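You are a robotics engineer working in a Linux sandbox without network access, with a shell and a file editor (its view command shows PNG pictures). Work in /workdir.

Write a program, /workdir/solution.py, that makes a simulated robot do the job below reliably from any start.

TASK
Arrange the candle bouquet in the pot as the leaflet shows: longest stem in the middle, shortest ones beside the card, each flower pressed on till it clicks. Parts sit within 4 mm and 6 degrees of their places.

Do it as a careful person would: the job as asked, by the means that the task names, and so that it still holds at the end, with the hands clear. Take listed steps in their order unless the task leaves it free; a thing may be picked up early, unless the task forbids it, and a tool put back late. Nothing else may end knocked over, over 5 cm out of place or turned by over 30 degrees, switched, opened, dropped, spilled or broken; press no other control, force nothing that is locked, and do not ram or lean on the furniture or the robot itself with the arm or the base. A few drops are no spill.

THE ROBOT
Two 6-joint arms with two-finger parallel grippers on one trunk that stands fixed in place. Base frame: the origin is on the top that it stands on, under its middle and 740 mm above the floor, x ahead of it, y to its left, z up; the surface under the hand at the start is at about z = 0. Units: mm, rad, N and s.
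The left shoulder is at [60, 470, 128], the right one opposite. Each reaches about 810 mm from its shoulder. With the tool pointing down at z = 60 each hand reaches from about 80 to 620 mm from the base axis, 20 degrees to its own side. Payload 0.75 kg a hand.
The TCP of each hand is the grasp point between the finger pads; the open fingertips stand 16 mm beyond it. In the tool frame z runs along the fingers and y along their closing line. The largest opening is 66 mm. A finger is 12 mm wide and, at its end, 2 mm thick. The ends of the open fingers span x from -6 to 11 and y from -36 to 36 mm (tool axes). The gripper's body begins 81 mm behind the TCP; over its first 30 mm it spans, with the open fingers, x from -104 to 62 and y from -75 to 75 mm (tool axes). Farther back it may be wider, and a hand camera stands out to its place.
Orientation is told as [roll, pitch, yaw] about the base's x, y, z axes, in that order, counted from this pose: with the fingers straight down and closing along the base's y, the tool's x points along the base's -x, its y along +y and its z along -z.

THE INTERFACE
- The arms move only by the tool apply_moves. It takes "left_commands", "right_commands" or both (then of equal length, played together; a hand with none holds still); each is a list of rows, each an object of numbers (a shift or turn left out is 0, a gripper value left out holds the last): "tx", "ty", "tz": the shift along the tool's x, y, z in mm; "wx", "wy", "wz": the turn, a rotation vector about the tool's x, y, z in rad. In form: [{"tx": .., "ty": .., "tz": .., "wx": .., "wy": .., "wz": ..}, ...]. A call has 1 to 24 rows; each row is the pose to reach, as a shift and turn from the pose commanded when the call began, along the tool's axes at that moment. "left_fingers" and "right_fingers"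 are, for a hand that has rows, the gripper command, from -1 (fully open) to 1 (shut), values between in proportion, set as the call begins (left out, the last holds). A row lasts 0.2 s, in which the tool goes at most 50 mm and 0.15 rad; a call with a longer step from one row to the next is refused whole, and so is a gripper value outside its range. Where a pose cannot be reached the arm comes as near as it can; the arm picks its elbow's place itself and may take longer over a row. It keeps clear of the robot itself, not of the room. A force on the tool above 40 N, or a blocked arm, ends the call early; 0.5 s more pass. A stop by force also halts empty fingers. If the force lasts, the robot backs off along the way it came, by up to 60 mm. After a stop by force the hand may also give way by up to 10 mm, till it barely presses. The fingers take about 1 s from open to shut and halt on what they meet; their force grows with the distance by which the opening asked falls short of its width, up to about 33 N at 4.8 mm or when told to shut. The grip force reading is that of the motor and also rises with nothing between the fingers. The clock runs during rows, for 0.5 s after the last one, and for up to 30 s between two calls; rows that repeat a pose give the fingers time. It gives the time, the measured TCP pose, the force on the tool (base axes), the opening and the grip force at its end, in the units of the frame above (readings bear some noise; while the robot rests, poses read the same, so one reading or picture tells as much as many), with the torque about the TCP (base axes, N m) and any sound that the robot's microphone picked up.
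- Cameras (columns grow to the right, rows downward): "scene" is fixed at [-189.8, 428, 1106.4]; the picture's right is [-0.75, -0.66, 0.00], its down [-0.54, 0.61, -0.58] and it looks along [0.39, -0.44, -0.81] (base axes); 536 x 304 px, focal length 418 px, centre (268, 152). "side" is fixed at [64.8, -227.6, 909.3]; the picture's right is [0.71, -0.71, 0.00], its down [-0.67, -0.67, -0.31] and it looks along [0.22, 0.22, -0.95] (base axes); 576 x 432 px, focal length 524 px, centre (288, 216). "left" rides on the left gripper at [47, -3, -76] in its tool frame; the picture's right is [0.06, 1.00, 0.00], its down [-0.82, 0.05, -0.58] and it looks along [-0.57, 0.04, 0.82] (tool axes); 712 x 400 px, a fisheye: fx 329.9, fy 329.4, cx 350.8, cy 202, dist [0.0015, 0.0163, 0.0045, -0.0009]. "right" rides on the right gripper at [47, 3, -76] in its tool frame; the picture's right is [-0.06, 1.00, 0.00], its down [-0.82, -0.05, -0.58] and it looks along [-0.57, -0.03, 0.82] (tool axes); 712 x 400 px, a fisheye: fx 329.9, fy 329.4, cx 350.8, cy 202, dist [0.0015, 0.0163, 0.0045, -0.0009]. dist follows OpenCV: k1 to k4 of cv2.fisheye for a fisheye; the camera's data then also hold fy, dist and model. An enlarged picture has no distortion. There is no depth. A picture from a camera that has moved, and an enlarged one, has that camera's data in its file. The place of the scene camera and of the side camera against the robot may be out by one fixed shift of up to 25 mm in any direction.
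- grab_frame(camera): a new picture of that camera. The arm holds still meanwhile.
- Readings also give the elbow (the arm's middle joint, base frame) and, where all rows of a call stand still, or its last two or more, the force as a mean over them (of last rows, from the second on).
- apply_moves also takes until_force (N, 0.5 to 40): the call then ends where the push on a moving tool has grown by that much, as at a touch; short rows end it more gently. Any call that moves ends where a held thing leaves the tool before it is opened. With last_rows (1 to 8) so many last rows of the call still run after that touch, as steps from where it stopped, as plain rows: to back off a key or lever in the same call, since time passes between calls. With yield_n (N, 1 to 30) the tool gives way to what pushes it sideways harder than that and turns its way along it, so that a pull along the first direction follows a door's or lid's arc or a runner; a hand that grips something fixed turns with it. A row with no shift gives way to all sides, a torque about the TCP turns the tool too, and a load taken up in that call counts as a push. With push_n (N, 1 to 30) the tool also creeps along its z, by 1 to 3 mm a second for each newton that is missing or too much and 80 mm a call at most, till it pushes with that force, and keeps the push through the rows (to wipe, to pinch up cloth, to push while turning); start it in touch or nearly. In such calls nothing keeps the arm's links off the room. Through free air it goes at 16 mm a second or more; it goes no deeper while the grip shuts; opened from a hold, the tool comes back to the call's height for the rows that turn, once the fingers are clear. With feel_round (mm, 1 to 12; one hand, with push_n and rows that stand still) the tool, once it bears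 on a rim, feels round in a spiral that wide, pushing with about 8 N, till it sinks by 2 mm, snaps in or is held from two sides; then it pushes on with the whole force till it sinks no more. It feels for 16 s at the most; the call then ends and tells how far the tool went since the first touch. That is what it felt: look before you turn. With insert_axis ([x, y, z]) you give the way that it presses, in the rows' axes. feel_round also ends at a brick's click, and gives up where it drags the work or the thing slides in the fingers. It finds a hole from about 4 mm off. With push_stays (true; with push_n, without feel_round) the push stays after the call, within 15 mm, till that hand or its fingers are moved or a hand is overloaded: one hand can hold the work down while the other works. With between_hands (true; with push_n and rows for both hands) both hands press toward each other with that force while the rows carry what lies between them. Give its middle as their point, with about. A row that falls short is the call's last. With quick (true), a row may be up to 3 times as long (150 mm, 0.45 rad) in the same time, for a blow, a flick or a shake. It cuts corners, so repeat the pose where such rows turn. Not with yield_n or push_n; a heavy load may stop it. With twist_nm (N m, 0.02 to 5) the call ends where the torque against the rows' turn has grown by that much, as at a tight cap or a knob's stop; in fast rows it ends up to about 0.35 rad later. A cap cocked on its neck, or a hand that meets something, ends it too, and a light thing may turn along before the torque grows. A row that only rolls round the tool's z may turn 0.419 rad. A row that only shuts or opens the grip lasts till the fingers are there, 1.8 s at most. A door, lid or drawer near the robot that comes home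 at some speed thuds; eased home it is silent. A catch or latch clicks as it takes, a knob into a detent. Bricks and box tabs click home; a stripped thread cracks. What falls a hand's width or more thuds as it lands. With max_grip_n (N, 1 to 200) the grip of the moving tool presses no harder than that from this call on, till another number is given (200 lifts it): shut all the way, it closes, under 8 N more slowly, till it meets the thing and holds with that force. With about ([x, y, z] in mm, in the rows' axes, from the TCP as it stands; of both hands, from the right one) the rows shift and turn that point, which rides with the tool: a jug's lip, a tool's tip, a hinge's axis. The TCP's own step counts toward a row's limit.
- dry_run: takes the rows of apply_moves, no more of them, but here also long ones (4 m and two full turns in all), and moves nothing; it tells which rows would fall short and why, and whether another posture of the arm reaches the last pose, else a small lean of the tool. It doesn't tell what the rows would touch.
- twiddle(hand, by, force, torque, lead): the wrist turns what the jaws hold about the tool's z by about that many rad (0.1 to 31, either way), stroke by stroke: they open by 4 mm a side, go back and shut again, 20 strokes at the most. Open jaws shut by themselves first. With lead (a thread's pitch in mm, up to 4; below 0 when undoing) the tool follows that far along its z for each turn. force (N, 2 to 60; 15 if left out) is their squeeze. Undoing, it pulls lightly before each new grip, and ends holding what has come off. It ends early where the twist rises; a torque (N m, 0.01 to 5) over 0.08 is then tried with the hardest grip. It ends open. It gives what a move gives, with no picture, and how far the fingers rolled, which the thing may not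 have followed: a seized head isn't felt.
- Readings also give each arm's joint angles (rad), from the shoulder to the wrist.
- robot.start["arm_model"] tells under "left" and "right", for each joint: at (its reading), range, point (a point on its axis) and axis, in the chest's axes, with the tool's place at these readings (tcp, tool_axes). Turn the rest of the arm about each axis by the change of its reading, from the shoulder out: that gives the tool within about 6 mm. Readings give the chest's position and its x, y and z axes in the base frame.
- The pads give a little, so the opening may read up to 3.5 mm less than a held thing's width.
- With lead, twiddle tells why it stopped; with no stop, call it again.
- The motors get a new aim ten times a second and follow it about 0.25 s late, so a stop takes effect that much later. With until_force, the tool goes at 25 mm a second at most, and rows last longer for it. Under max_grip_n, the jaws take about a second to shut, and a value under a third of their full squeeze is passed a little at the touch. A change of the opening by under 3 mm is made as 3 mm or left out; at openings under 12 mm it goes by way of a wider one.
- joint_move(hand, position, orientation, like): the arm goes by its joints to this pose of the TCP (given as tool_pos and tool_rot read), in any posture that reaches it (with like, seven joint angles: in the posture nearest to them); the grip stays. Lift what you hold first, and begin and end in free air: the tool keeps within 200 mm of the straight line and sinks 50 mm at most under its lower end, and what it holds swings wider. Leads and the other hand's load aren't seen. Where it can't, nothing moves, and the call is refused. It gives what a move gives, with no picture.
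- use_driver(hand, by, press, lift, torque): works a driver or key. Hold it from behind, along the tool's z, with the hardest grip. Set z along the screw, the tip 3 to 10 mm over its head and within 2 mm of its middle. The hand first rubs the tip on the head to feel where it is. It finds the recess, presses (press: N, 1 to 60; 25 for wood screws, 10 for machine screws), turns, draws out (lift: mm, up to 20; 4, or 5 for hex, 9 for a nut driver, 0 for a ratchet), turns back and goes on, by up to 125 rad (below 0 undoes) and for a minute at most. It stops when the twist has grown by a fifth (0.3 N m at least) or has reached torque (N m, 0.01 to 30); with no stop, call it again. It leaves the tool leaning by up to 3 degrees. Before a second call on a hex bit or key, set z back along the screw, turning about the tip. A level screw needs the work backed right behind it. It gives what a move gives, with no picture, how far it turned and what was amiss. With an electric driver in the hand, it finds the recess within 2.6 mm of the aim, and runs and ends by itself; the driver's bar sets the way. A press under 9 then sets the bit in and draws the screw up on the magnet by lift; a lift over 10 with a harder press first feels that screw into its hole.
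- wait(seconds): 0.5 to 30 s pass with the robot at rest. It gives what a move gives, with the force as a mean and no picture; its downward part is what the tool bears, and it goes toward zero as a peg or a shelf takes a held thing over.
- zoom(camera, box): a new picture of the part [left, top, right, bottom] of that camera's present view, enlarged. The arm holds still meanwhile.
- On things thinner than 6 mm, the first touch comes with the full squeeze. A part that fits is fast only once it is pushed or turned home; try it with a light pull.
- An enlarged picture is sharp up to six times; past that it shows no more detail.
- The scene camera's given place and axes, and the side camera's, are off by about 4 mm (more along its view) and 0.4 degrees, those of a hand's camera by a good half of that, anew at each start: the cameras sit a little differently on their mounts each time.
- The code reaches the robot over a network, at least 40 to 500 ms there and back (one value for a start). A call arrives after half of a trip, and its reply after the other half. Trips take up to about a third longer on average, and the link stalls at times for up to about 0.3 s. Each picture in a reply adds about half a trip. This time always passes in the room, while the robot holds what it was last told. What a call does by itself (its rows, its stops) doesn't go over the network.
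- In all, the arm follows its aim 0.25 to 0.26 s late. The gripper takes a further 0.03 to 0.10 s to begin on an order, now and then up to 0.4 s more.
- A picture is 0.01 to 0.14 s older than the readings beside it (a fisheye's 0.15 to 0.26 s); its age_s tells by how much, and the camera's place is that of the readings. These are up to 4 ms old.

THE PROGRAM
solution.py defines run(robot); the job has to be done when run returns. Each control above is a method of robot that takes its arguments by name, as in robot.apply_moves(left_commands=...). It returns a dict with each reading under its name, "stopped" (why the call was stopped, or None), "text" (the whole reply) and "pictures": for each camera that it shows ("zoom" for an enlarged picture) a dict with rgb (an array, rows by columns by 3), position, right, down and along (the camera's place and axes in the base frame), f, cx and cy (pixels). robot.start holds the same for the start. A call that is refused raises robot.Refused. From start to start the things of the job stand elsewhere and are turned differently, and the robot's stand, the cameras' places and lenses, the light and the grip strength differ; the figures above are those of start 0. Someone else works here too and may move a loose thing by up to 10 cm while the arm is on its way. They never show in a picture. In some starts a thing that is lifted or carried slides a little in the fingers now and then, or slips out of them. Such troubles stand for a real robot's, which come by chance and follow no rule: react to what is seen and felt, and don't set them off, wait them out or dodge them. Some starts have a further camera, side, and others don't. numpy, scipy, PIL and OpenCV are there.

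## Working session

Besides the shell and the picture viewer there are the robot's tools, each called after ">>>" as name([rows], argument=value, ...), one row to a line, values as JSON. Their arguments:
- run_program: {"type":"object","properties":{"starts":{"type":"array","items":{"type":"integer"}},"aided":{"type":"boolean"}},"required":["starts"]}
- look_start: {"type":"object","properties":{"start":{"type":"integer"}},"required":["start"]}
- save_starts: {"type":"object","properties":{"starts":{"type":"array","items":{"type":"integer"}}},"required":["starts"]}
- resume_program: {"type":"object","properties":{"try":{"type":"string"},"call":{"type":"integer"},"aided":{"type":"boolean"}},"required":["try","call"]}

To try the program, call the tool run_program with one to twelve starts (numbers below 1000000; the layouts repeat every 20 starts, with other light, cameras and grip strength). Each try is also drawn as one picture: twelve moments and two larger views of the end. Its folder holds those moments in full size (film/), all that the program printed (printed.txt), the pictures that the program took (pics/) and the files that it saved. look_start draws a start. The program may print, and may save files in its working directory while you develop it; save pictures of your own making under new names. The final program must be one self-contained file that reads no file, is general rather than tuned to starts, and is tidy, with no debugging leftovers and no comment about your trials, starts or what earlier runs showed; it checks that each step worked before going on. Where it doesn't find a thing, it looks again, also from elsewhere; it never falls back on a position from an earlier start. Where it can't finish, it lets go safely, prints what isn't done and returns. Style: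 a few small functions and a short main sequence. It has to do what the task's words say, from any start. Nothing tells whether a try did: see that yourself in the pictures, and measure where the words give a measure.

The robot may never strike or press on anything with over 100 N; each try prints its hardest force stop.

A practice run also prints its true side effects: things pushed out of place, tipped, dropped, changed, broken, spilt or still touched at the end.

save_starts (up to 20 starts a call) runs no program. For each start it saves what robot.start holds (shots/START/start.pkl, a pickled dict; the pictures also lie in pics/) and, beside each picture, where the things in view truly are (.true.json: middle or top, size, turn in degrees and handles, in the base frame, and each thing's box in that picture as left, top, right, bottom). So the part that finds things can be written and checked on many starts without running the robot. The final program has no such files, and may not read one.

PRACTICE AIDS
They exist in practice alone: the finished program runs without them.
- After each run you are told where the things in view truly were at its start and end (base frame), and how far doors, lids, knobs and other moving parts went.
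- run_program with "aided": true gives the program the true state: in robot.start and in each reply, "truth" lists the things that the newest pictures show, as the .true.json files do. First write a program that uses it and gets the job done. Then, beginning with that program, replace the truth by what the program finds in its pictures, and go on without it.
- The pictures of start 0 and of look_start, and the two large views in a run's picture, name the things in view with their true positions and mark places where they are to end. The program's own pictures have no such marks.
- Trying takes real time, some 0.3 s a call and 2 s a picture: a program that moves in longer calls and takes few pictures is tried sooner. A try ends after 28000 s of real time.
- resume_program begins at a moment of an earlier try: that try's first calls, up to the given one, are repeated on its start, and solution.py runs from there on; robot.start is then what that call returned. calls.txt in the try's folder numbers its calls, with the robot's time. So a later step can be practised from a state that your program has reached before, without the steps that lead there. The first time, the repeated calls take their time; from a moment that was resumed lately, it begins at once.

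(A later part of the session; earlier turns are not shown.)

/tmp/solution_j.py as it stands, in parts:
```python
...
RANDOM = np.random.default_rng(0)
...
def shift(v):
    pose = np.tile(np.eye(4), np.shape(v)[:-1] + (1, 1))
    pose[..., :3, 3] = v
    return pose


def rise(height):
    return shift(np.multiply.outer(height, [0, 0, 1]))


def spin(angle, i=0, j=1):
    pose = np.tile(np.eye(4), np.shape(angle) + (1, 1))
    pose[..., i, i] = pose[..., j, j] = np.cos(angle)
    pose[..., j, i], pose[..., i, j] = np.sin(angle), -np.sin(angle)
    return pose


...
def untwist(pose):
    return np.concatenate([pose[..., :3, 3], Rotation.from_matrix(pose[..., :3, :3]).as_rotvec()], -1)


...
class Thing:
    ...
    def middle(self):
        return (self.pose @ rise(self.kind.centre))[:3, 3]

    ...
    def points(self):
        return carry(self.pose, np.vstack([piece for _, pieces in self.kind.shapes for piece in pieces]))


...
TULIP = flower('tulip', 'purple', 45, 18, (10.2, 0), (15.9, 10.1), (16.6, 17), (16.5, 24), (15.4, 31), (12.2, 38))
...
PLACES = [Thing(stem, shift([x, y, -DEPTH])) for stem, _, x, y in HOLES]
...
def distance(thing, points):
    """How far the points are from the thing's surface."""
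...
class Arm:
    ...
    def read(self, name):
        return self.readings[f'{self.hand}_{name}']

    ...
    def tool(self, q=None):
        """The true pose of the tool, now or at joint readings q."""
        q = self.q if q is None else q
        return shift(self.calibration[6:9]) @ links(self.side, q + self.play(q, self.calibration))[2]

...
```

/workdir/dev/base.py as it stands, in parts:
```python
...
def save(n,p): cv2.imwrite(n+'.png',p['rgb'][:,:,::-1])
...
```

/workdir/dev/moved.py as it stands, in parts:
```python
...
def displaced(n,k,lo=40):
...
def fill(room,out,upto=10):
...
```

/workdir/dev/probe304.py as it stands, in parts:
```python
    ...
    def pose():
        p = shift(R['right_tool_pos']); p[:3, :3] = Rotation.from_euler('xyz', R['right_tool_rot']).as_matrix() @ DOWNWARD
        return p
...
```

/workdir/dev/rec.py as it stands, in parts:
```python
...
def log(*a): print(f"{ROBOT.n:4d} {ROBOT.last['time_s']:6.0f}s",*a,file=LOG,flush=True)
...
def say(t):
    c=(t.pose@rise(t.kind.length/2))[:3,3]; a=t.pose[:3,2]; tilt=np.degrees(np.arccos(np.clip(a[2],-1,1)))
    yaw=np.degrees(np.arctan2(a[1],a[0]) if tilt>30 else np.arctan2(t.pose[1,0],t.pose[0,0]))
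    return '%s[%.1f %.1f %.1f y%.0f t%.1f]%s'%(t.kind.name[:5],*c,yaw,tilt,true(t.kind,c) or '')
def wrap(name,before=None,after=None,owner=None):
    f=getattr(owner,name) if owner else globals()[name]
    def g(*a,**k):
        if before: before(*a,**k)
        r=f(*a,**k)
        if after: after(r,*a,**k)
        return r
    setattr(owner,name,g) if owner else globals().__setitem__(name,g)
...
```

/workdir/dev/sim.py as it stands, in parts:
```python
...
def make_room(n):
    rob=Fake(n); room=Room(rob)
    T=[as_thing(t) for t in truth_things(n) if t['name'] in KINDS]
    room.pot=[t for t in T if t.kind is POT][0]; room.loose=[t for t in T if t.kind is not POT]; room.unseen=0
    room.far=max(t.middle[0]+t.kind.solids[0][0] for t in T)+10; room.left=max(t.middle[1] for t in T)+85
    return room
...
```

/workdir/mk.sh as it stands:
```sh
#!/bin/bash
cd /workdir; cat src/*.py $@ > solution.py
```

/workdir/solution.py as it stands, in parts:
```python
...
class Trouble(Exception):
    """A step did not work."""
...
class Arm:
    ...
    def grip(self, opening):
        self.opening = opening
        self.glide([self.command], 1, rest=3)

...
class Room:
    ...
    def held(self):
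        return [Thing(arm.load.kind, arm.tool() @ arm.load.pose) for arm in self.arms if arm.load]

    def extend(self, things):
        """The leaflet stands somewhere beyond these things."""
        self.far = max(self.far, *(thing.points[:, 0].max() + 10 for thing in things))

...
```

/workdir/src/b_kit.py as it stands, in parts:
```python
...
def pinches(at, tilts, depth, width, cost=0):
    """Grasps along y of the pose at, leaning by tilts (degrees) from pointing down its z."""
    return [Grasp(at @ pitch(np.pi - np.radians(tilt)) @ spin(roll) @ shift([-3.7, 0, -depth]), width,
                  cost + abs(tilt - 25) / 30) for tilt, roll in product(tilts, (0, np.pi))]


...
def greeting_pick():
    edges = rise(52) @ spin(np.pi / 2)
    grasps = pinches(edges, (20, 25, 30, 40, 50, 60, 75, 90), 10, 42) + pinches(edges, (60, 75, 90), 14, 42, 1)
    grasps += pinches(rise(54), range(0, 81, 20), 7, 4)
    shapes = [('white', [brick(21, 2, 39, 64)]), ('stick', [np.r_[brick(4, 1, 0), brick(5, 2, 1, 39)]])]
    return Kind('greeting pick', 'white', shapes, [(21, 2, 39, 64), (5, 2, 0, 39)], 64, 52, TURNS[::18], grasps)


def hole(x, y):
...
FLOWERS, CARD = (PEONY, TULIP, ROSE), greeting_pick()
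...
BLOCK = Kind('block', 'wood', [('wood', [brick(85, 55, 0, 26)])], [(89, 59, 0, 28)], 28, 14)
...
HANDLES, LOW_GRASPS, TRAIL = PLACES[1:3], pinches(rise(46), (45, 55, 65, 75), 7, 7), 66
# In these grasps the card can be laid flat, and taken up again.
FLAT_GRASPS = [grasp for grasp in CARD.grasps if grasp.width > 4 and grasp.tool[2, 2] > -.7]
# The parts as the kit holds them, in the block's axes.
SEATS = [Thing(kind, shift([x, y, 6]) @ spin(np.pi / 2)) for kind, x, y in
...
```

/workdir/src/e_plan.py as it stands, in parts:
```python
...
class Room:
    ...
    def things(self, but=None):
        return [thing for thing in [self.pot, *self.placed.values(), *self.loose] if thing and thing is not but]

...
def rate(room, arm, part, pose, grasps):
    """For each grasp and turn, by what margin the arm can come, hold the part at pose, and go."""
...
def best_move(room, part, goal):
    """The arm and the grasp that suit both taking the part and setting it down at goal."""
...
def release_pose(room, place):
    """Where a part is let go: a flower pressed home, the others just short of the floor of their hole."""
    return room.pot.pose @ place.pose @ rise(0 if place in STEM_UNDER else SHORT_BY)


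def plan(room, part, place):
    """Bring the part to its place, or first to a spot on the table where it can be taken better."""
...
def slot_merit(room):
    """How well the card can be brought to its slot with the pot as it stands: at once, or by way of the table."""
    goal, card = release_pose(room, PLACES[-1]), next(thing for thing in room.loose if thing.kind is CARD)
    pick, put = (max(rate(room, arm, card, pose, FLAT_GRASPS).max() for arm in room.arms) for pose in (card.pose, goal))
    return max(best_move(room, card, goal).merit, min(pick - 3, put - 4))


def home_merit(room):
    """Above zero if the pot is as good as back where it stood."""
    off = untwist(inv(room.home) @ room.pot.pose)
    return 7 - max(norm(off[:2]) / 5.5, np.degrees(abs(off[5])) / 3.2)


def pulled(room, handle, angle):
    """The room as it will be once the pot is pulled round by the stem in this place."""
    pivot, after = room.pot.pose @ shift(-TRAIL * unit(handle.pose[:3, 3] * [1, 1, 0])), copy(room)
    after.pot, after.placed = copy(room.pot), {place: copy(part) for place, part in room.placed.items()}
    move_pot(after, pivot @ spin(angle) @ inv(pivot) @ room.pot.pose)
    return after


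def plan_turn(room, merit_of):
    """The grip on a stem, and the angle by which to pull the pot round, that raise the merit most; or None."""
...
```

```bash
cd /workdir; cat > /tmp/t7.py <<'E'
exec(open('/workdir/dev/sim.py').read())
R=np.random.default_rng(100+int(sys.argv[1])); n=0; bad=0
for st in range(int(sys.argv[1]),20,2):
    for rep in range(14):
        room=make_room(st); kind=TULIP
        for p in PLACES:
            if p.kind is kind: break
            room.placed[p]=Thing(p.kind,room.pot.pose@p.pose); room.loose.remove([t for t in room.loose if t.kind is p.kind][0])
        part,second=R.permutation([t for t in room.loose if t.kind is kind]); p0=part.pose
        for _ in range(100):
            a=R.uniform(0,7); part.pose=shift(R.uniform(40,100)*np.array([np.cos(a),np.sin(a),0]))@p0; m=part.middle
            if min(distance(o,part.points).min() for o in room.things(but=part))>6 and norm(m[:2])>58+30 and m[0]<520 and m[0]>-90: break
        room.errand=part.points[:,0].max()+10; n+=1
        if best_move(room,part,release_pose(room,PLACES[6])).merit>-5: continue
        room.loose.remove(second); room.placed[PLACES[6]]=Thing(TULIP,room.pot.pose@PLACES[6].pose)
        pick=max(rate(room,a,part,part.pose,kind.grasps).max() for a in room.arms)
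        if pick>2: continue
        mv=plan(room,part,PLACES[7]); near=sorted((distance(o,part.points).min(),o.kind.name) for o in room.things(but=part))[:2]
        print(st,m[:2].round(),'pick %.0f merit %.0f'%(pick,mv.merit),['%s %.0f'%(k,d) for d,k in near],flush=True)
print(n)
E
python3 /tmp/t7.py 0 > /tmp/a.txt 2>&1 & python3 /tmp/t7.py 1 > /tmp/b.txt 2>&1; wait; cat /tmp/a.txt /tmp/b.txt
python3 - <<'E'
exec(open('/workdir/dev/sim.py').read())
import re
# how close did the other worker leave things?  (from the logs' truths)
for f in sorted(glob.glob('runs/*/log.txt')):
    L=open(f).read(); P=re.findall(r'parts block.*',L)
    if len(P)<2: continue
    S=[{(m[0],int(m[1]),int(m[2])) for m in re.findall(r'(tulip|rose|peony)\[[^\]]*\]\((-?\d+) (-?\d+) [12]\d ',p)} for p in P]
    if 'DROP' in L: continue
    for a,b in zip(S,S[1:]):
        new=[x for x in b if all(x[0]!=y[0] or np.hypot(x[1]-y[1],x[2]-y[2])>15 for y in a)]
        for x in new: print(f[5:-8],x,'from %.0f'%min([np.hypot(x[1]-y[1],x[2]-y[2]) for y in a if y[0]==x[0] and y not in b]+[999]),'nearest flower %.0f'%min([np.hypot(x[1]-y[1],x[2]-y[2]) for y in b if y!=x]+[999]))
E
```

```text
4 [ 266. -155.] pick -1 merit -24 ['rose 9', 'pot 137']
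14 [149. -85.] pick -1 merit -25 ['rose 9', 'pot 103']
140
5 [356. -50.] pick -0 merit -21 ['pot 12', 'short stem 36']
5 [ 415. -116.] pick -1 merit -24 ['rose 6', 'pot 74']
140
015_start5 ('tulip', 383, -79) from 164 nearest flower 73
015_start5 ('tulip', 295, -217) from 999 nearest flower 116
017_start3 ('rose', 174, -156) from 999 nearest flower 999
020_start11 ('rose', 258, 11) from 88 nearest flower 177
022_start35 ('rose', 168, -232) from 999 nearest flower 131
022_start35 ('rose', 168, -232) from 999 nearest flower 131
022_start35 ('rose', 263, -254) from 98 nearest flower 102
023_start33 ('tulip', 509, -307) from 99 nearest flower 354
023_start39 ('peony', 442, 3) from 79 nearest flower 218
025_start61 ('rose', 100, -59) from 56 nearest flower 269
025_start69 ('rose', 97, -135) from 69 nearest flower 999
025_start74 ('peony', 446, -217) from 64 nearest flower 175
044_start218 ('peony', 540, -148) from 137 nearest flower 159
```

```bash
cd /workdir; python3 - <<'E'
def sub(p,a,b):
    s=open(p).read(); assert s.count(a)==1,(p,a,s.count(a)); open(p,'w').write(s.replace(a,b))
sub('src/b_kit.py','''    grasps += pinches(rise(54), range(0, 81, 20), 7, 4)
''','''    grasps += pinches(rise(54), range(0, 81, 20), 7, 4)
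    for z, x in (8, 14), (30, -14):     # by the stick or by an end, only if it has fallen close beside something
        grasps += pinches(rise(z) @ spin(np.pi / 2), range(40, 141, 25), 16.5, 10, 4)
        grasps += pinches(shift([x, 0, 51.5]) @ spin(np.pi / 2, 1, 2), range(-50, 51, 25), 16.5, 25, 4)
''')
E
cat > /tmp/t8.py <<'E'
exec(open('/workdir/dev/sim.py').read())
R=np.random.default_rng(100+int(sys.argv[1])); ALL=CARD.grasps; OLD=ALL[:32]; res=[]
for st in range(int(sys.argv[1]),20,2):
    for rep in range(12):
        room=make_room(st)
        for p in PLACES[:10]:
            room.placed[p]=Thing(p.kind,room.pot.pose@p.pose); room.loose.remove([t for t in room.loose if t.kind is p.kind][0])
        card=[t for t in room.loose if t.kind is CARD][0]; block=[t for t in room.loose if t.kind is BLOCK][0]; a,b=card.middle,release_pose(room,PLACES[-1])[:3,3]
        while True:
            c=a+(b-a)*R.random()+R.normal(0,55,3); c[2]=2; on=distance(block,c*[1,1,0]+[0,0,10])<-10
            card.pose=shift(c+[0,0,28*on])@spin(R.uniform(0,7))@spin(np.pi/2,1,2)@rise(-45)
            if distance(room.pot,card.points).min()>1 and (on or distance(block,card.points).min()>-3) and c[0]<room.far: break
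        picks=[max(rate(room,arm,card,card.pose,G).max() for arm in room.arms) for G in (OLD,ALL)]
        res.append(picks+[on,distance(room.pot,card.middle+[0,0,10]),distance(block,card.middle)])
res=np.array(res,float); np.save(f'/tmp/r{sys.argv[1]}.npy',res)
E
python3 /tmp/t8.py 0 & python3 /tmp/t8.py 1; wait; python3 - <<'E'
import numpy as np
r=np.r_[np.load('/tmp/r0.npy'),np.load('/tmp/r1.npy')]
for name,m in (('all',r[:,2]>=0),('on block',r[:,2]>0),('table',r[:,2]==0),('pot<30',r[:,3]<30),('pot 30-60',(r[:,3]>30)&(r[:,3]<60)),('pot>60',r[:,3]>60)):
    print(name,m.sum(),'old %.2f new %.2f'%((r[m,0]>0).mean(),(r[m,1]>0).mean()))
E
```

```text
all 240 old 0.65 new 0.98
on block 0 old nan new nan
table 240 old 0.65 new 0.98
pot<30 18 old 0.06 new 0.94
pot 30-60 78 old 0.38 new 0.97
pot>60 144 old 0.86 new 0.99<stdin>:4: RuntimeWarning: Mean of empty slice.
numpy/_core/_methods.py:144: RuntimeWarning: invalid value encountered in scalar divide
  ret = ret.dtype.type(ret / rcount)
```

```bash
cd /workdir
python3 - <<'E'
def sub(p,a,b):
    s=open(p).read(); assert s.count(a)==1,(p,a,s.count(a)); open(p,'w').write(s.replace(a,b))
s=open('src/b_kit.py').read().replace('16.5, 10, 4)','15, 10, 4)').replace('16.5, 25, 4)','15, 25, 4)'); open('src/b_kit.py','w').write(s)
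E
sed -i 's/c\*\[1,1,0\]+\[0,0,10\])<-10/c*[1,1,0]+[0,0,14])<-12/' /tmp/t8.py
python3 /tmp/t8.py 0 & python3 /tmp/t8.py 1; wait; python3 - <<'E'
import numpy as np
r=np.r_[np.load('/tmp/r0.npy'),np.load('/tmp/r1.npy')]
for name,m in (('all',r[:,2]>=0),('on block',r[:,2]>0),('table',r[:,2]==0),('pot<30',r[:,3]<30),('pot 30-60',(r[:,3]>30)&(r[:,3]<60)),('pot>60',r[:,3]>60)):
    print(name,m.sum(),'old %.2f new %.2f'%((r[m,0]>0).mean(),(r[m,1]>0).mean()), 'margin>2: %.2f'%(r[m,1]>2).mean())
E
cat > /tmp/t9.py <<'E'
exec(open('/workdir/dev/moved.py').read().split("if __name__")[0])
ALL=CARD.grasps; OLD=ALL[:32]; F=FLAT_GRASPS
for st in range(int(sys.argv[1]),20,2):
    out=[]
    for G in OLD,ALL:
        room=displaced(st,0); fill(room,None); CARD.grasps=G; FLAT_GRASPS=[g for g in F if g in G]; RANDOM=np.random.default_rng(1)
        card=[t for t in room.loose if t.kind is CARD][0]; m=plan(room,card,PLACES[-1])
        out.append('slot %5.1f plan %5.1f w%2d %s %s'%(slot_merit(room),m.merit,m.grasp.width,m.arm.hand[0],' ' if m.place else 'R'))
    print(st,' | '.join(out),flush=True)
E
python3 /tmp/t9.py 0 > /tmp/a.txt 2>&1 & python3 /tmp/t9.py 1 > /tmp/b.txt 2>&1; wait; cat /tmp/a.txt /tmp/b.txt
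```

```text
all 240 old 0.70 new 0.98 margin>2: 0.96
on block 64 old 0.95 new 1.00 margin>2: 1.00
table 176 old 0.61 new 0.98 margin>2: 0.95
pot<30 11 old 0.09 new 0.91 margin>2: 0.91
pot 30-60 64 old 0.27 new 0.95 margin>2: 0.89
pot>60 165 old 0.92 new 1.00 margin>2: 0.99
0 slot   6.1 plan   6.1 w42 l   | slot   6.1 plan   6.1 w42 l  
2 slot   6.1 plan   6.1 w42 l   | slot   6.1 plan   6.1 w42 l  
4 slot   4.4 plan   3.6 w42 l R | slot   4.4 plan   3.6 w42 l R
6 slot   5.7 plan   5.7 w42 l   | slot   5.7 plan   5.7 w42 l  
8 slot   5.7 plan   5.7 w42 l   | slot   5.7 plan   5.7 w42 l  
10 slot   5.7 plan   5.7 w42 l   | slot   5.7 plan   5.7 w42 l  
12 slot   6.1 plan   6.1 w42 l   | slot   6.1 plan   6.1 w42 l  
14 slot   4.7 plan   4.7 w42 l   | slot   4.7 plan   4.7 w42 l  
16 slot   5.5 plan   5.5 w42 r   | slot   5.5 plan   5.5 w42 r  
18 slot   4.4 plan   3.6 w42 l R | slot   4.4 plan   3.6 w42 l R
1 slot   5.5 plan   5.5 w42 l   | slot   5.5 plan   5.5 w42 l  
3 slot   5.7 plan   5.7 w42 l   | slot   5.7 plan   5.7 w42 l  
5 slot   6.1 plan   6.1 w42 l   | slot   6.1 plan   6.1 w42 l  
7 slot   6.1 plan   6.1 w42 l   | slot   6.1 plan   6.1 w42 l  
9 slot   5.4 plan   5.4 w42 l   | slot   5.4 plan   5.4 w42 l  
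11 slot  -5.3 plan -23.3 w 4 l   | slot  -4.8 plan -23.3 w 4 l  
13 slot   5.7 plan   5.7 w42 r   | slot   5.7 plan   5.7 w42 r  
15 slot -14.8 plan -37.7 w 4 r   | slot  -5.0 plan -31.2 w10 r R
17 slot   5.9 plan   5.9 w42 l   | slot   5.9 plan   5.9 w42 l  
19 slot   5.3 plan   5.3 w42 l   | slot   5.3 plan   5.3 w42 l  
```

```bash
cd /workdir; python3 - <<'E'
def sub(p,a,b):
    s=open(p).read(); assert s.count(a)==1,(p,a,s.count(a)); open(p,'w').write(s.replace(a,b))
sub('src/b_kit.py','''# In these grasps the card can be laid flat, and taken up again.
FLAT_GRASPS = [grasp for grasp in CARD.grasps if grasp.width > 4 and grasp.tool[2, 2] > -.7]
''','''# In these grasps the card can be laid flat; in the wide ones it is taken up again.
FLAT_GRASPS = [grasp for grasp in CARD.grasps if grasp.width > 4 and grasp.tool[2, 2] > -.7]
WIDE_GRASPS = [grasp for grasp in FLAT_GRASPS if grasp.width > 40]
''')
sub('src/e_plan.py','''    pick, put = (max(rate(room, arm, card, pose, FLAT_GRASPS).max() for arm in room.arms) for pose in (card.pose, goal))
''','''    pick, put = (max(rate(room, arm, card, pose, grasps).max() for arm in room.arms)
                 for pose, grasps in [(card.pose, FLAT_GRASPS), (goal, WIDE_GRASPS)])
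''')
E
cat > /tmp/t10.py <<'E'
exec(open('/workdir/dev/moved.py').read().split("if __name__")[0])
ALL=CARD.grasps; OLD=ALL[:32]; F=FLAT_GRASPS
for st,k in eval(sys.argv[1]):
    out=[]
    for G in OLD,ALL:
        room=displaced(st,k); fill(room,None); CARD.grasps=G; FLAT_GRASPS=[g for g in F if g in G]; RANDOM=np.random.default_rng(1); t=''; t0=time.process_time()
        s=slot_merit(room)
        if s<0 and (turn:=plan_turn(room,slot_merit)): room=pulled(room,turn[0].place,turn[1]); t='turn %d'%np.degrees(turn[1])
        card=[t for t in room.loose if t.kind is CARD][0]; m=plan(room,card,PLACES[-1])
        out.append('slot %5.1f %9s plan %5.1f w%2d %s %s %.0fs'%(s,t,m.merit,m.grasp.width,m.arm.hand[0],' ' if m.place else 'R',time.process_time()-t0))
    print(st,k,' | '.join(out),flush=True)
E
python3 /tmp/t10.py "[(11,0),(11,1)]+[(n,k) for n in range(0,20,2) for k in (1,2)]" > /tmp/a.txt 2>&1 & python3 /tmp/t10.py "[(15,0),(15,1)]+[(n,k) for n in (1,3,5,7,9,13,17,19) for k in (1,2)]" > /tmp/b.txt 2>&1; wait; cat /tmp/a.txt /tmp/b.txt | grep -E "turn|w10|w25|plan +-|Err"
```

```text
11 0 slot  -5.3   turn 59 plan   6.1 w42 l   13s | slot  -5.3   turn 59 plan   6.1 w42 l   22s
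11 1 slot -14.6   turn 80 plan   6.1 w42 l   12s | slot -14.6   turn 80 plan   6.1 w42 l   20s
15 0 slot -14.8   turn 80 plan   6.0 w42 l   12s | slot -14.8   turn 80 plan   6.0 w42 l   20s
15 1 slot -14.6           plan -32.9 w 4 l   29s | slot -14.6           plan -32.9 w 4 l   53s
```

```bash
cd /workdir; cat > /tmp/t11.py <<'E'
exec(open('/workdir/dev/moved.py').read().split("if __name__")[0])
st=int(sys.argv[1])
for k in range(1,11):
    room=displaced(st,k); fill(room,None); t=''; p=room.pot.middle[:2].round(); block=[t for t in room.loose if t.kind is BLOCK][0]
    s=slot_merit(room); info='gap to block %.0f'%(distance(block,room.pot.middle*[1,1,0]+[0,0,14])-62); home=room.pot.pose; back=''
    for _ in range(3):
        if slot_merit(room)<0 and (turn:=plan_turn(room,slot_merit)): room=pulled(room,turn[0].place,turn[1]); t+=' turn %d'%np.degrees(turn[1])
    card=[t for t in room.loose if t.kind is CARD][0]; m=plan(room,card,PLACES[-1])
    if t:
        room.loose.remove(card); room.placed[PLACES[-1]]=Thing(CARD,room.pot.pose@PLACES[-1].pose); room.home=home
        for _ in range(3):
            if home_merit(room)<0 and (turn:=plan_turn(room,home_merit)): room=pulled(room,turn[0].place,turn[1]); back+=' back %d'%np.degrees(turn[1])
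        back+=' home %.1f'%home_merit(room)
    print(st,k,p,'yaw %.0f'%np.degrees(untwist(home)[5]),info,'slot %.1f%s plan %.1f'%(s,t,m.merit),back,flush=True)
E
python3 /tmp/t11.py 11 > /tmp/a.txt 2>&1 & python3 /tmp/t11.py 15 > /tmp/b.txt 2>&1; wait; cat /tmp/a.txt /tmp/b.txt
```

```text
11 1 [373.  82.] yaw 75 gap to block 56 slot -14.6 turn 80 plan 6.1  back -80 home 7.0
11 2 [272.  38.] yaw 75 gap to block 69 slot -14.0 turn 50 plan 6.0  back -50 home 7.0
11 3 [338.  31.] yaw 75 gap to block 95 slot -14.6 turn 80 plan 6.1  back -80 home 7.0
11 4 [354.  81.] yaw 75 gap to block 51 slot -14.6 turn 70 plan 6.1  back -70 home 7.0
11 5 [350.  47.] yaw 75 gap to block 83 slot -14.6 turn 80 plan 6.1  back -80 home 7.0
11 6 [388.  72.] yaw 75 gap to block 69 slot -14.6 turn 80 plan 6.1  back -80 home 7.0
11 7 [374.  77.] yaw 75 gap to block 60 slot -14.6 turn 80 plan 6.1  back -80 home 7.0
11 8 [357.  92.] yaw 75 gap to block 41 slot -14.6 turn 80 plan 6.1  back -80 home 7.0
11 9 [316. 113.] yaw 75 gap to block 10 slot -6.9 turn 70 plan 6.1  back -59 home 3.9
11 10 [303.  21.] yaw 75 gap to block 94 slot -14.6 turn 50 plan 5.8  back -50 home 7.0
15 1 [399.  67.] yaw 97 gap to block 6 slot -14.6 plan -32.9 
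15 2 [475. -38.] yaw 97 gap to block 71 slot -14.6 turn 80 plan 5.6  back -80 home 7.0
15 3 [415.  97.] yaw 97 gap to block 25 slot -10.8 turn 90 plan 5.0  back -10 back -10 back -59 home 3.9
15 4 [435.  78.] yaw 97 gap to block 43 slot -14.6 turn 70 plan 5.0  back -70 home 7.0
15 5 [471. -38.] yaw 97 gap to block 67 slot -12.2 turn 80 plan 5.6  back -80 home 7.0
15 6 [488. -49.] yaw 97 gap to block 83 slot -8.7 turn -90 plan 4.6  back 90 home 7.0
15 7 [464.  68.] yaw 97 gap to block 72 slot -5.7 turn 80 plan 5.5  back -80 home 7.0
15 8 [409.  -8.] yaw 97 gap to block 9 slot -14.6 turn 80 plan 5.9  back -29 back -70 home 0.8
15 9 [478. -28.] yaw 97 gap to block 75 slot -6.9 turn 80 plan 5.6  back -80 home 7.0
15 10 [482.  37.] yaw 97 gap to block 85 slot -13.0 turn 80 plan 6.0  back -80 home 7.0
```

```bash
cd /workdir; cat > dev/drop2.py <<'E'

# ---- development only: let go of the card on purpose, twice
TODO=[]
def _plan_drops(r,s,robot):
    R=np.random.default_rng(int(abs(robot.start['left_tool_pos'][0]*10+robot.start['right_tool_pos'][1]*1000)))
    TODO.extend(R.choice([1,1,2,2,3],2).tolist()); log('# DROPS after swings',TODO)
wrap('__init__',after=_plan_drops,owner=Room)
def _drop(arm):
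    if arm.load and arm.load.kind is CARD and TODO:
        TODO[0]-=1
        if TODO[0]==0:
            TODO.pop(0); log('# DROP',say(ROOM.held()[0])); arm.grip(min(arm.width+10,66)); arm.grip(0); arm.grip(0); raise Trouble('let go on purpose')
wrap('swing',after=lambda r,arm,*a:_drop(arm),owner=Arm)
E
./mk.sh dev/rec.py dev/drop2.py; python3 -c "import ast;ast.parse(open('/workdir/solution.py').read())"
```

```text
(no output)
```

>>> run_program(starts=[201,206,209,212,216,234], aided=true)

```text
start 201: the program ran to its end; ended at 2344 s after 1685 calls; force stops 1, the hardest at 49 N; side effects: none; picture: runs/045_start201/film.png
truly, at the start (base frame, mm): terracotta pot middle [315.0, -18.0, 38.0], turned -176.0 degrees; long flower stem middle [313.0, 191.0, 86.0], turned -107.0 degrees; medium flower stem middle [296.0, 135.0, 67.0], turned -107.0 degrees; medium flower stem middle [255.0, 206.0, 67.0], turned -107.0 degrees; short flower stem middle [239.0, 153.0, 48.0], turned -107.0 degrees; short flower stem middle [198.0, 224.0, 48.0], turned -107.0 degrees; greeting pick middle [181.0, 171.0, 38.0], turned -107.0 degrees; pink peony candle middle [464.0, -58.0, 20.0], turned 18.0 degrees; purple tulip candle middle [402.0, -134.0, 17.0], turned 75.0 degrees; purple tulip candle middle [336.0, -151.0, 17.0], turned -34.0 degrees; yellow rose candle middle [152.0, -79.0, 19.0], turned 161.0 degrees; yellow rose candle middle [287.0, -253.0, 19.0], turned 110.0 degrees; stem block middle [247.0, 179.0, 14.0], turned -107.0 degrees; brass-footed wick middle [280.0, 375.0, 45.0], turned -90.0 degrees; yellow wax layer middle [370.0, 390.0, 8.0], turned -90.0 degrees; brass-footed wick middle [280.0, 445.0, 45.0], turned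 -90.0 degrees
truly, at the end (base frame, mm): terracotta pot middle [315.0, -19.0, 38.0], turned -176.0 degrees; long flower stem middle [316.0, -23.0, 125.0], turned 19.0 degrees; medium flower stem middle [353.0, -48.0, 106.0], turned -73.0 degrees; medium flower stem middle [284.0, -54.0, 106.0], turned 73.0 degrees; short flower stem middle [351.0, 4.0, 87.0], turned -53.0 degrees; short flower stem middle [276.0, -1.0, 87.0], turned -7.0 degrees; greeting pick middle [128.0, -184.0, 2.0], turned -39.0 degrees; pink peony candle middle [316.0, -23.0, 215.0], turned 73.0 degrees; purple tulip candle middle [284.0, -54.0, 180.0], turned -134.0 degrees; purple tulip candle middle [355.0, -47.0, 180.0], turned -37.0 degrees; yellow rose candle middle [351.0, 4.0, 139.0], turned 172.0 degrees; yellow rose candle middle [276.0, 0.0, 139.0], turned -146.0 degrees; brass-footed wick middle [280.0, 375.0, 45.0], turned -90.0 degrees; brass-footed wick middle [280.0, 445.0, 45.0], turned -90.0 degrees; yellow wax layer middle [370.0, 390.0, 8.0], turned -90.0 degrees; pink wax layer middle [455.0, 390.0, 7.0], turned -90.0 degrees
Trouble: let go on purpose.
Trouble: the greeting pick is not between the fingers.
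Trouble: the greeting pick is not between the fingers.
Trouble: let go on purpose.
Trouble: the greeting pick is not between the fingers.
Trouble: the greeting pick is not between the fingers.
Trouble: stopped in row 1 (right hand): the force on the tool passed its limit at 49 N (the readings are from after the stop); the commanded pose is now the measured one.
Not done: greeting pick.

start 206: the program ran to its end; ended at 2689 s after 1801 calls; force stops 0; side effects: none; picture: runs/045_start206/film.png
truly, at the start (base frame, mm): terracotta pot middle [297.0, -27.0, 38.0], turned -97.0 degrees; long flower stem middle [428.0, 167.0, 86.0], turned -105.0 degrees; medium flower stem middle [413.0, 111.0, 67.0], turned -105.0 degrees; medium flower stem middle [370.0, 181.0, 67.0], turned -105.0 degrees; short flower stem middle [355.0, 127.0, 48.0], turned -105.0 degrees; short flower stem middle [312.0, 196.0, 48.0], turned -105.0 degrees; greeting pick middle [297.0, 142.0, 38.0], turned -105.0 degrees; pink peony candle middle [430.0, -152.0, 20.0], turned -24.0 degrees; purple tulip candle middle [353.0, -179.0, 17.0], turned 106.0 degrees; purple tulip candle middle [269.0, -164.0, 17.0], turned 105.0 degrees; yellow rose candle middle [93.0, -88.0, 19.0], turned 84.0 degrees; yellow rose candle middle [107.0, -148.0, 19.0], turned 76.0 degrees; stem block middle [362.0, 154.0, 14.0], turned -105.0 degrees; brass-footed wick middle [230.0, 325.0, 45.0], turned -90.0 degrees; yellow wax layer middle [320.0, 340.0, 8.0], turned -90.0 degrees; leaflet middle [588.0, -14.0, 133.0], turned -87.0 degrees
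truly, at the end (base frame, mm): terracotta pot middle [249.0, -40.0, 38.0], turned -145.0 degrees; long flower stem middle [253.0, -44.0, 125.0], turned -144.0 degrees; medium flower stem middle [239.0, -86.0, 106.0], turned -80.0 degrees; medium flower stem middle [294.0, -45.0, 106.0], turned -151.0 degrees; short flower stem middle [207.0, -46.0, 87.0], turned -69.0 degrees; short flower stem middle [269.0, -1.0, 87.0], turned 71.0 degrees; greeting pick middle [292.0, 244.0, 2.0], turned -114.0 degrees; pink peony candle middle [256.0, -44.0, 215.0], turned 60.0 degrees; purple tulip candle middle [239.0, -86.0, 180.0], turned -48.0 degrees; purple tulip candle middle [293.0, -43.0, 180.0], turned 129.0 degrees; yellow rose candle middle [207.0, -46.0, 139.0], turned -99.0 degrees; yellow rose candle middle [269.0, -1.0, 139.0], turned 76.0 degrees; brass-footed wick middle [230.0, 395.0, 45.0], turned -90.0 degrees; yellow wax layer middle [320.0, 340.0, 8.0], turned -90.0 degrees; pink wax layer middle [405.0, 340.0, 7.0], turned -90.0 degrees; wax strawberry middle [225.0, 485.0, 16.0], turned -90.0 degrees
Trouble: the rose is not where it was.
Trouble: let go on purpose.
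Trouble: the greeting pick is not where it was.
Trouble: the greeting pick is not where it was.
Trouble: no greeting pick is to be seen.
Trouble: the greeting pick is not between the fingers.
Trouble: no greeting pick is to be seen.
Trouble: no greeting pick is to be seen.
Not done: greeting pick.

start 209: the program ran to its end; ended at 2164 s after 1437 calls; force stops 0; side effects: none; picture: runs/045_start209/film.png
truly, at the start (base frame, mm): terracotta pot middle [335.0, 64.0, 38.0], turned -130.0 degrees; long flower stem middle [412.0, 296.0, 86.0], turned -77.0 degrees; medium flower stem middle [425.0, 239.0, 67.0], turned -77.0 degrees; medium flower stem middle [354.0, 281.0, 67.0], turned -77.0 degrees; short flower stem middle [366.0, 226.0, 48.0], turned -77.0 degrees; short flower stem middle [296.0, 268.0, 48.0], turned -77.0 degrees; greeting pick middle [308.0, 213.0, 38.0], turned -77.0 degrees; pink peony candle middle [417.0, -71.0, 20.0], turned -109.0 degrees; purple tulip candle middle [331.0, -77.0, 17.0], turned 100.0 degrees; purple tulip candle middle [259.0, -179.0, 17.0], turned 17.0 degrees; yellow rose candle middle [173.0, 69.0, 19.0], turned -81.0 degrees; yellow rose candle middle [61.0, -76.0, 19.0], turned -136.0 degrees; stem block middle [360.0, 254.0, 14.0], turned -77.0 degrees; pink wax layer middle [405.0, 440.0, 7.0], turned -90.0 degrees; yellow wax layer middle [320.0, 440.0, 8.0], turned -90.0 degrees; brass-footed wick middle [230.0, 425.0, 45.0], turned -90.0 degrees
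truly, at the end (base frame, mm): terracotta pot middle [335.0, 64.0, 38.0], turned -130.0 degrees; long flower stem middle [338.0, 62.0, 125.0], turned -92.0 degrees; medium flower stem middle [338.0, 17.0, 106.0], turned 68.0 degrees; medium flower stem middle [381.0, 69.0, 106.0], turned -65.0 degrees; short flower stem middle [344.0, 107.0, 87.0], turned -55.0 degrees; short flower stem middle [295.0, 48.0, 87.0], turned -77.0 degrees; greeting pick middle [299.0, 94.0, 77.0], turned -130.0 degrees; pink peony candle middle [338.0, 62.0, 215.0], turned -136.0 degrees; purple tulip candle middle [381.0, 69.0, 180.0], turned -18.0 degrees; purple tulip candle middle [338.0, 17.0, 180.0], turned -82.0 degrees; yellow rose candle middle [295.0, 48.0, 139.0], turned 57.0 degrees; yellow rose candle middle [344.0, 107.0, 139.0], turned -44.0 degrees; brass-footed wick middle [230.0, 425.0, 45.0], turned -90.0 degrees; yellow wax layer middle [320.0, 440.0, 8.0], turned -90.0 degrees; stem block middle [359.0, 253.0, 14.0], turned -77.0 degrees; pink wax layer middle [405.0, 440.0, 7.0], turned -90.0 degrees
Trouble: let go on purpose.
Trouble: let go on purpose.
The bouquet is finished.

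start 212: the program ran to its end; ended at 2864 s after 1571 calls; force stops 0; side effects: none; picture: runs/045_start212/film.png
truly, at the start (base frame, mm): terracotta pot middle [338.0, 74.0, 38.0], turned -95.0 degrees; long flower stem middle [398.0, 300.0, 86.0], turned -91.0 degrees; medium flower stem middle [398.0, 241.0, 67.0], turned -91.0 degrees; medium flower stem middle [338.0, 298.0, 67.0], turned -91.0 degrees; short flower stem middle [338.0, 242.0, 48.0], turned -91.0 degrees; short flower stem middle [278.0, 299.0, 48.0], turned -91.0 degrees; greeting pick middle [278.0, 243.0, 38.0], turned -91.0 degrees; pink peony candle middle [311.0, -98.0, 20.0], turned -171.0 degrees; purple tulip candle middle [155.0, 41.0, 17.0], turned -57.0 degrees; purple tulip candle middle [291.0, -207.0, 17.0], turned 164.0 degrees; yellow rose candle middle [225.0, 77.0, 19.0], turned -123.0 degrees; yellow rose candle middle [146.0, -119.0, 19.0], turned -84.0 degrees; stem block middle [338.0, 270.0, 14.0], turned -91.0 degrees; leaflet middle [558.0, 69.0, 133.0], turned -91.0 degrees; brass-footed wick middle [230.0, 425.0, 45.0], turned -90.0 degrees; yellow wax layer middle [320.0, 440.0, 8.0], turned -90.0 degrees
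truly, at the end (base frame, mm): terracotta pot middle [284.0, 62.0, 38.0], turned -152.0 degrees; long flower stem middle [287.0, 61.0, 125.0], turned 155.0 degrees; medium flower stem middle [267.0, 18.0, 106.0], turned 72.0 degrees; medium flower stem middle [329.0, 50.0, 106.0], turned -118.0 degrees; short flower stem middle [307.0, 98.0, 87.0], turned -12.0 degrees; short flower stem middle [241.0, 62.0, 87.0], turned -160.0 degrees; greeting pick middle [200.0, 430.0, 16.0], turned -56.0 degrees; pink peony candle middle [289.0, 63.0, 215.0], turned 74.0 degrees; purple tulip candle middle [329.0, 50.0, 180.0], turned -11.0 degrees; purple tulip candle middle [265.0, 19.0, 180.0], turned -67.0 degrees; yellow rose candle middle [307.0, 98.0, 139.0], turned 155.0 degrees; yellow rose candle middle [241.0, 62.0, 139.0], turned 110.0 degrees; yellow wax layer middle [320.0, 440.0, 8.0], turned -90.0 degrees; stem block middle [339.0, 263.0, 14.0], turned -87.0 degrees; pink wax layer middle [405.0, 440.0, 7.0], turned -90.0 degrees; brass-footed wick middle [230.0, 495.0, 45.0], turned -90.0 degrees
Trouble: the rose is not where it was.
Trouble: let go on purpose.
Trouble: the greeting pick is not where it was.
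Trouble: the greeting pick is not between the fingers.
Trouble: the greeting pick is not between the fingers.
Trouble: the greeting pick is not where it was.
Trouble: the greeting pick is not where it was.
Trouble: the greeting pick is not where it was.
Not done: greeting pick.

start 216: the program ran to its end; ended at 1975 s after 1208 calls; force stops 0; side effects: none; picture: runs/045_start216/film.png
truly, at the start (base frame, mm): terracotta pot middle [379.0, -23.0, 38.0], turned -78.0 degrees; long flower stem middle [303.0, 184.0, 86.0], turned -76.0 degrees; medium flower stem middle [317.0, 127.0, 67.0], turned -76.0 degrees; medium flower stem middle [246.0, 167.0, 67.0], turned -76.0 degrees; short flower stem middle [259.0, 113.0, 48.0], turned -76.0 degrees; short flower stem middle [187.0, 153.0, 48.0], turned -76.0 degrees; greeting pick middle [201.0, 98.0, 38.0], turned -76.0 degrees; pink peony candle middle [425.0, -172.0, 20.0], turned -37.0 degrees; purple tulip candle middle [215.0, -35.0, 23.0], turned -109.0 degrees; purple tulip candle middle [306.0, -146.0, 17.0], turned 130.0 degrees; yellow rose candle middle [214.0, -96.0, 19.0], turned -96.0 degrees; yellow rose candle middle [108.0, -156.0, 19.0], turned -176.0 degrees; stem block middle [252.0, 140.0, 14.0], turned -76.0 degrees; brass-footed wick middle [230.0, 325.0, 45.0], turned -90.0 degrees; yellow wax layer middle [320.0, 340.0, 8.0], turned -90.0 degrees; leaflet middle [590.0, -106.0, 133.0], turned -89.0 degrees
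truly, at the end (base frame, mm): terracotta pot middle [379.0, -23.0, 38.0], turned -78.0 degrees; long flower stem middle [383.0, -22.0, 125.0], turned -31.0 degrees; medium flower stem middle [417.0, -50.0, 106.0], turned -57.0 degrees; medium flower stem middle [403.0, 17.0, 106.0], turned -18.0 degrees; short flower stem middle [368.0, -64.0, 87.0], turned 35.0 degrees; short flower stem middle [352.0, 11.0, 87.0], turned -68.0 degrees; greeting pick middle [335.0, -32.0, 77.0], turned -78.0 degrees; pink peony candle middle [383.0, -22.0, 215.0], turned 57.0 degrees; purple tulip candle middle [403.0, 17.0, 180.0], turned -75.0 degrees; purple tulip candle middle [417.0, -50.0, 180.0], turned -125.0 degrees; yellow rose candle middle [368.0, -64.0, 139.0], turned -171.0 degrees; yellow rose candle middle [352.0, 11.0, 139.0], turned -126.0 degrees; brass-footed wick middle [230.0, 395.0, 45.0], turned -90.0 degrees; yellow wax layer middle [320.0, 340.0, 8.0], turned -90.0 degrees; brass-footed wick middle [230.0, 325.0, 45.0], turned -90.0 degrees; pink wax layer middle [405.0, 340.0, 7.0], turned -90.0 degrees
Trouble: the tulip is not where it was.
Trouble: let go on purpose.
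The bouquet is finished.

start 234: the program ran to its end; ended at 2335 s after 1569 calls; force stops 0; side effects: none; picture: runs/045_start234/film.png
truly, at the start (base frame, mm): terracotta pot middle [328.0, -31.0, 38.0], turned -74.0 degrees; long flower stem middle [344.0, 159.0, 86.0], turned -99.0 degrees; medium flower stem middle [334.0, 101.0, 67.0], turned -99.0 degrees; medium flower stem middle [284.0, 166.0, 67.0], turned -99.0 degrees; short flower stem middle [275.0, 111.0, 48.0], turned -99.0 degrees; short flower stem middle [225.0, 176.0, 48.0], turned -99.0 degrees; greeting pick middle [216.0, 121.0, 38.0], turned -99.0 degrees; pink peony candle middle [409.0, -165.0, 20.0], turned -166.0 degrees; purple tulip candle middle [210.0, -76.0, 17.0], turned -13.0 degrees; purple tulip candle middle [282.0, -156.0, 17.0], turned -154.0 degrees; yellow rose candle middle [140.0, -129.0, 19.0], turned 138.0 degrees; yellow rose candle middle [282.0, -286.0, 19.0], turned -3.0 degrees; stem block middle [280.0, 139.0, 14.0], turned -99.0 degrees; leaflet middle [595.0, -26.0, 133.0], turned -88.0 degrees; brass-footed wick middle [230.0, 325.0, 45.0], turned -90.0 degrees; yellow wax layer middle [320.0, 340.0, 8.0], turned -90.0 degrees
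truly, at the end (base frame, mm): terracotta pot middle [278.0, -65.0, 38.0], turned -132.0 degrees; long flower stem middle [283.0, -68.0, 125.0], turned -136.0 degrees; medium flower stem middle [278.0, -112.0, 106.0], turned -94.0 degrees; medium flower stem middle [326.0, -61.0, 106.0], turned -106.0 degrees; short flower stem middle [238.0, -81.0, 87.0], turned -30.0 degrees; short flower stem middle [288.0, -24.0, 87.0], turned 36.0 degrees; greeting pick middle [177.0, 186.0, 16.0], turned -56.0 degrees; pink peony candle middle [286.0, -68.0, 215.0], turned -128.0 degrees; purple tulip candle middle [328.0, -62.0, 180.0], turned 9.0 degrees; purple tulip candle middle [276.0, -111.0, 180.0], turned -49.0 degrees; yellow rose candle middle [288.0, -24.0, 139.0], turned -77.0 degrees; yellow rose candle middle [238.0, -81.0, 139.0], turned -98.0 degrees; yellow wax layer middle [320.0, 340.0, 8.0], turned -90.0 degrees; brass-footed wick middle [230.0, 395.0, 45.0], turned -90.0 degrees; brass-footed wick middle [230.0, 325.0, 45.0], turned -90.0 degrees; pink wax layer middle [405.0, 340.0, 7.0], turned -90.0 degrees
Trouble: let go on purpose.
Trouble: the greeting pick is not where it was.
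Trouble: the greeting pick is not where it was.
Trouble: the greeting pick is not where it was.
Trouble: the greeting pick is not where it was.
Trouble: the greeting pick is not where it was.
Trouble: no greeting pick is to be seen.
Not done: greeting pick.
```

```bash
cd /workdir
for s in 201 206 212 234; do echo == $s; sed -n '/# DROP greet/,$p' runs/045_start$s/log.txt | grep -E "DROP|PLAN|TROUBLE|parts" | sed -E 's/parts block\[[^]]*\](\([^)]*\))?//; s/\[.(attempt|arrange|run|hover|work).*\]$//; s/TROUBLE the greeting pick/T/; s/ +/ /g; s/ pot\[.*//' | cut -c1-125 | head -16; done
```

```text
== 201
1051 1430s # DROP greet[237.6 27.4 382.9 y103 t55.3](237 27 382 y-162 t54)
1054 1435s TROUBLE let go on purpose 
1103 1496s greet[205.9 -23.8 2.4 y57 t88.6](206 -24 2 y-33 t90) MISSING []
1115 1517s PLAN greet[207.4 -24.5 2.0 y57 t90.0](206 -24 2 y-33 t90) right merit -0.6 tilt 90 z 52 w 25 10 RELAY [ 129. -255.
1163 1582s PLAN greet[127.3 -223.7 4.1 y93 t88.8](125 -221 2 y2 t90) right merit -1.9 tilt 90 z 56 w 42 10 RELAY [ 155.1 -158
1181 1610s T is not between the fingers 
1230 1670s greet[158.8 -221.0 3.1 y88 t88.4](158 -221 2 y-3 t90) MISSING []
1240 1689s PLAN greet[159.6 -221.6 3.8 y88 t88.1](158 -221 2 y-3 t90) right merit -3.4 tilt 90 z 56 w 42 10 RELAY [ 219.9 -14
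1256 1714s T is not between the fingers 
1306 1773s greet[184.7 -222.9 3.3 y82 t89.7](184 -223 2 y-8 t90) MISSING []
1316 1790s PLAN greet[185.8 -222.9 2.0 y82 t90.0](184 -223 2 y-8 t90) right merit -1.3 tilt 90 z 56 w 42 10 RELAY [135.8 -10.
1338 1826s # DROP greet[194.7 -160.7 269.8 y67 t90.1](198 -162 271 y-23 t90)
1341 1831s TROUBLE let go on purpose 
1391 1890s greet[210.6 -199.1 2.1 y22 t87.6](210 -199 2 y-68 t90) MISSING []
1401 1910s PLAN greet[211.3 -198.8 3.9 y22 t88.4](210 -199 2 y-68 t90) right merit -3.5 tilt 90 z 56 w 42 10 RELAY [ 175.2 -1
1418 1936s T is not between the fingers 
== 206
1144 1666s # DROP greet[294.3 197.7 202.6 y13 t10.6](301 195 198 y-168 t10)
1147 1671s TROUBLE let go on purpose 
1196 1736s greet[319.3 -27.2 129.6 y-121 t0.3](292 244 2 y-114 t90) MISSING []
1196 1736s PLAN TURN slot_merit -4.7 right 1 angle -50 merit 6.2
1271 1878s greet[287.3 144.6 43.2 y72 t0.8](292 244 2 y-114 t90) MISSING []
1276 1893s T is not where it was 
1319 1948s greet[260.0 -51.9 141.2 y88 t4.1](292 244 2 y-114 t90) MISSING []
1319 1948s PLAN TURN slot_merit -2.9 right 1 angle -10 merit 6.5
1393 2081s MISSING ['greeting pick']
1437 2143s greet[393.8 199.0 26.2 y170 t85.0](292 244 2 y-114 t90) MISSING []
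1448 2170s T is not where it was 
1494 2232s MISSING ['greeting pick']
1544 2309s MISSING ['greeting pick']
1544 2309s TROUBLE no greeting pick is to be seen 
1586 2375s greet[286.0 142.3 42.4 y71 t5.8](292 244 2 y-114 t90) MISSING []
1597 2395s PLAN greet[288.3 145.0 31.8 y66 t14.2](292 244 2 y-114 t90) left merit 3.4 tilt 30 z 59 w 42 10 
== 212
1101 1952s # DROP greet[243.9 183.8 228.9 y-102 t25.2](241 187 227 y-102 t26)
1104 1958s TROUBLE let go on purpose 
1153 2039s greet[369.9 313.6 25.0 y-163 t82.8](200 430 16 y-56 t68) MISSING []
1158 2072s T is not where it was 
1204 2145s greet[323.4 327.2 17.4 y-40 t81.7](200 430 16 y-56 t68) MISSING []
1215 2187s PLAN greet[315.5 323.5 15.7 y-0 t90.0](200 430 16 y-56 t68) left merit -3.2 tilt 90 z 52 w 25 10 RELAY [229.1 79.8
1236 2226s T is not between the fingers 
1291 2319s greet[283.5 294.3 34.0 y175 t90.2](200 430 16 y-56 t68) MISSING []
1302 2344s PLAN greet[285.6 295.9 46.1 y180 t120.6](200 430 16 y-56 t68) left merit 1.1 tilt 60 z 56 w 42 10 
1319 2374s T is not between the fingers 
1370 2459s greet[420.9 306.7 24.7 y-85 t22.1](200 430 16 y-56 t68) MISSING []
1381 2504s T is not where it was 
1430 2583s greet[352.1 91.9 113.0 y105 t3.0](200 430 16 y-56 t68) MISSING []
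1430 2583s PLAN TURN slot_merit -5.0 right 1 angle -60 merit 0.3
1503 2742s greet[415.5 302.3 34.3 y-87 t11.9](200 430 16 y-56 t68) MISSING []
1514 2764s T is not where it was 
== 234
1015 1473s # DROP greet[215.2 141.4 207.1 y-96 t6.9](209 142 201 y-97 t6)
1018 1478s TROUBLE let go on purpose 
1063 1537s greet[346.8 156.3 48.8 y-90 t2.3](177 186 16 y-56 t67) MISSING []
1074 1557s PLAN greet[340.1 157.0 75.6 y-10 t146.7](177 186 16 y-56 t67) left merit -3.7 tilt 115 z -2 w 10 10 RELAY [156.8 -
1084 1576s T is not where it was 
1130 1637s MISSING ['greeting pick']
1174 1699s greet[222.2 119.3 40.7 y78 t5.5](177 186 16 y-56 t67) MISSING []
1184 1723s T is not where it was 
1226 1775s greet[300.5 90.5 7.4 y156 t88.3](177 186 16 y-56 t67) MISSING []
1232 1808s T is not where it was 
1276 1864s greet[318.5 184.6 27.1 y173 t85.2](177 186 16 y-56 t67) MISSING []
1284 1882s T is not where it was 
1332 1943s greet[309.4 180.9 20.7 y-173 t91.4](177 186 16 y-56 t67) MISSING []
1344 1985s PLAN greet[292.2 184.8 30.0 y-4 t90.0](177 186 16 y-56 t67) left merit -1.3 tilt 90 z 56 w 42 10 RELAY [224.2 -11.
1352 2001s T is not where it was 
1401 2062s MISSING ['greeting pick']
```

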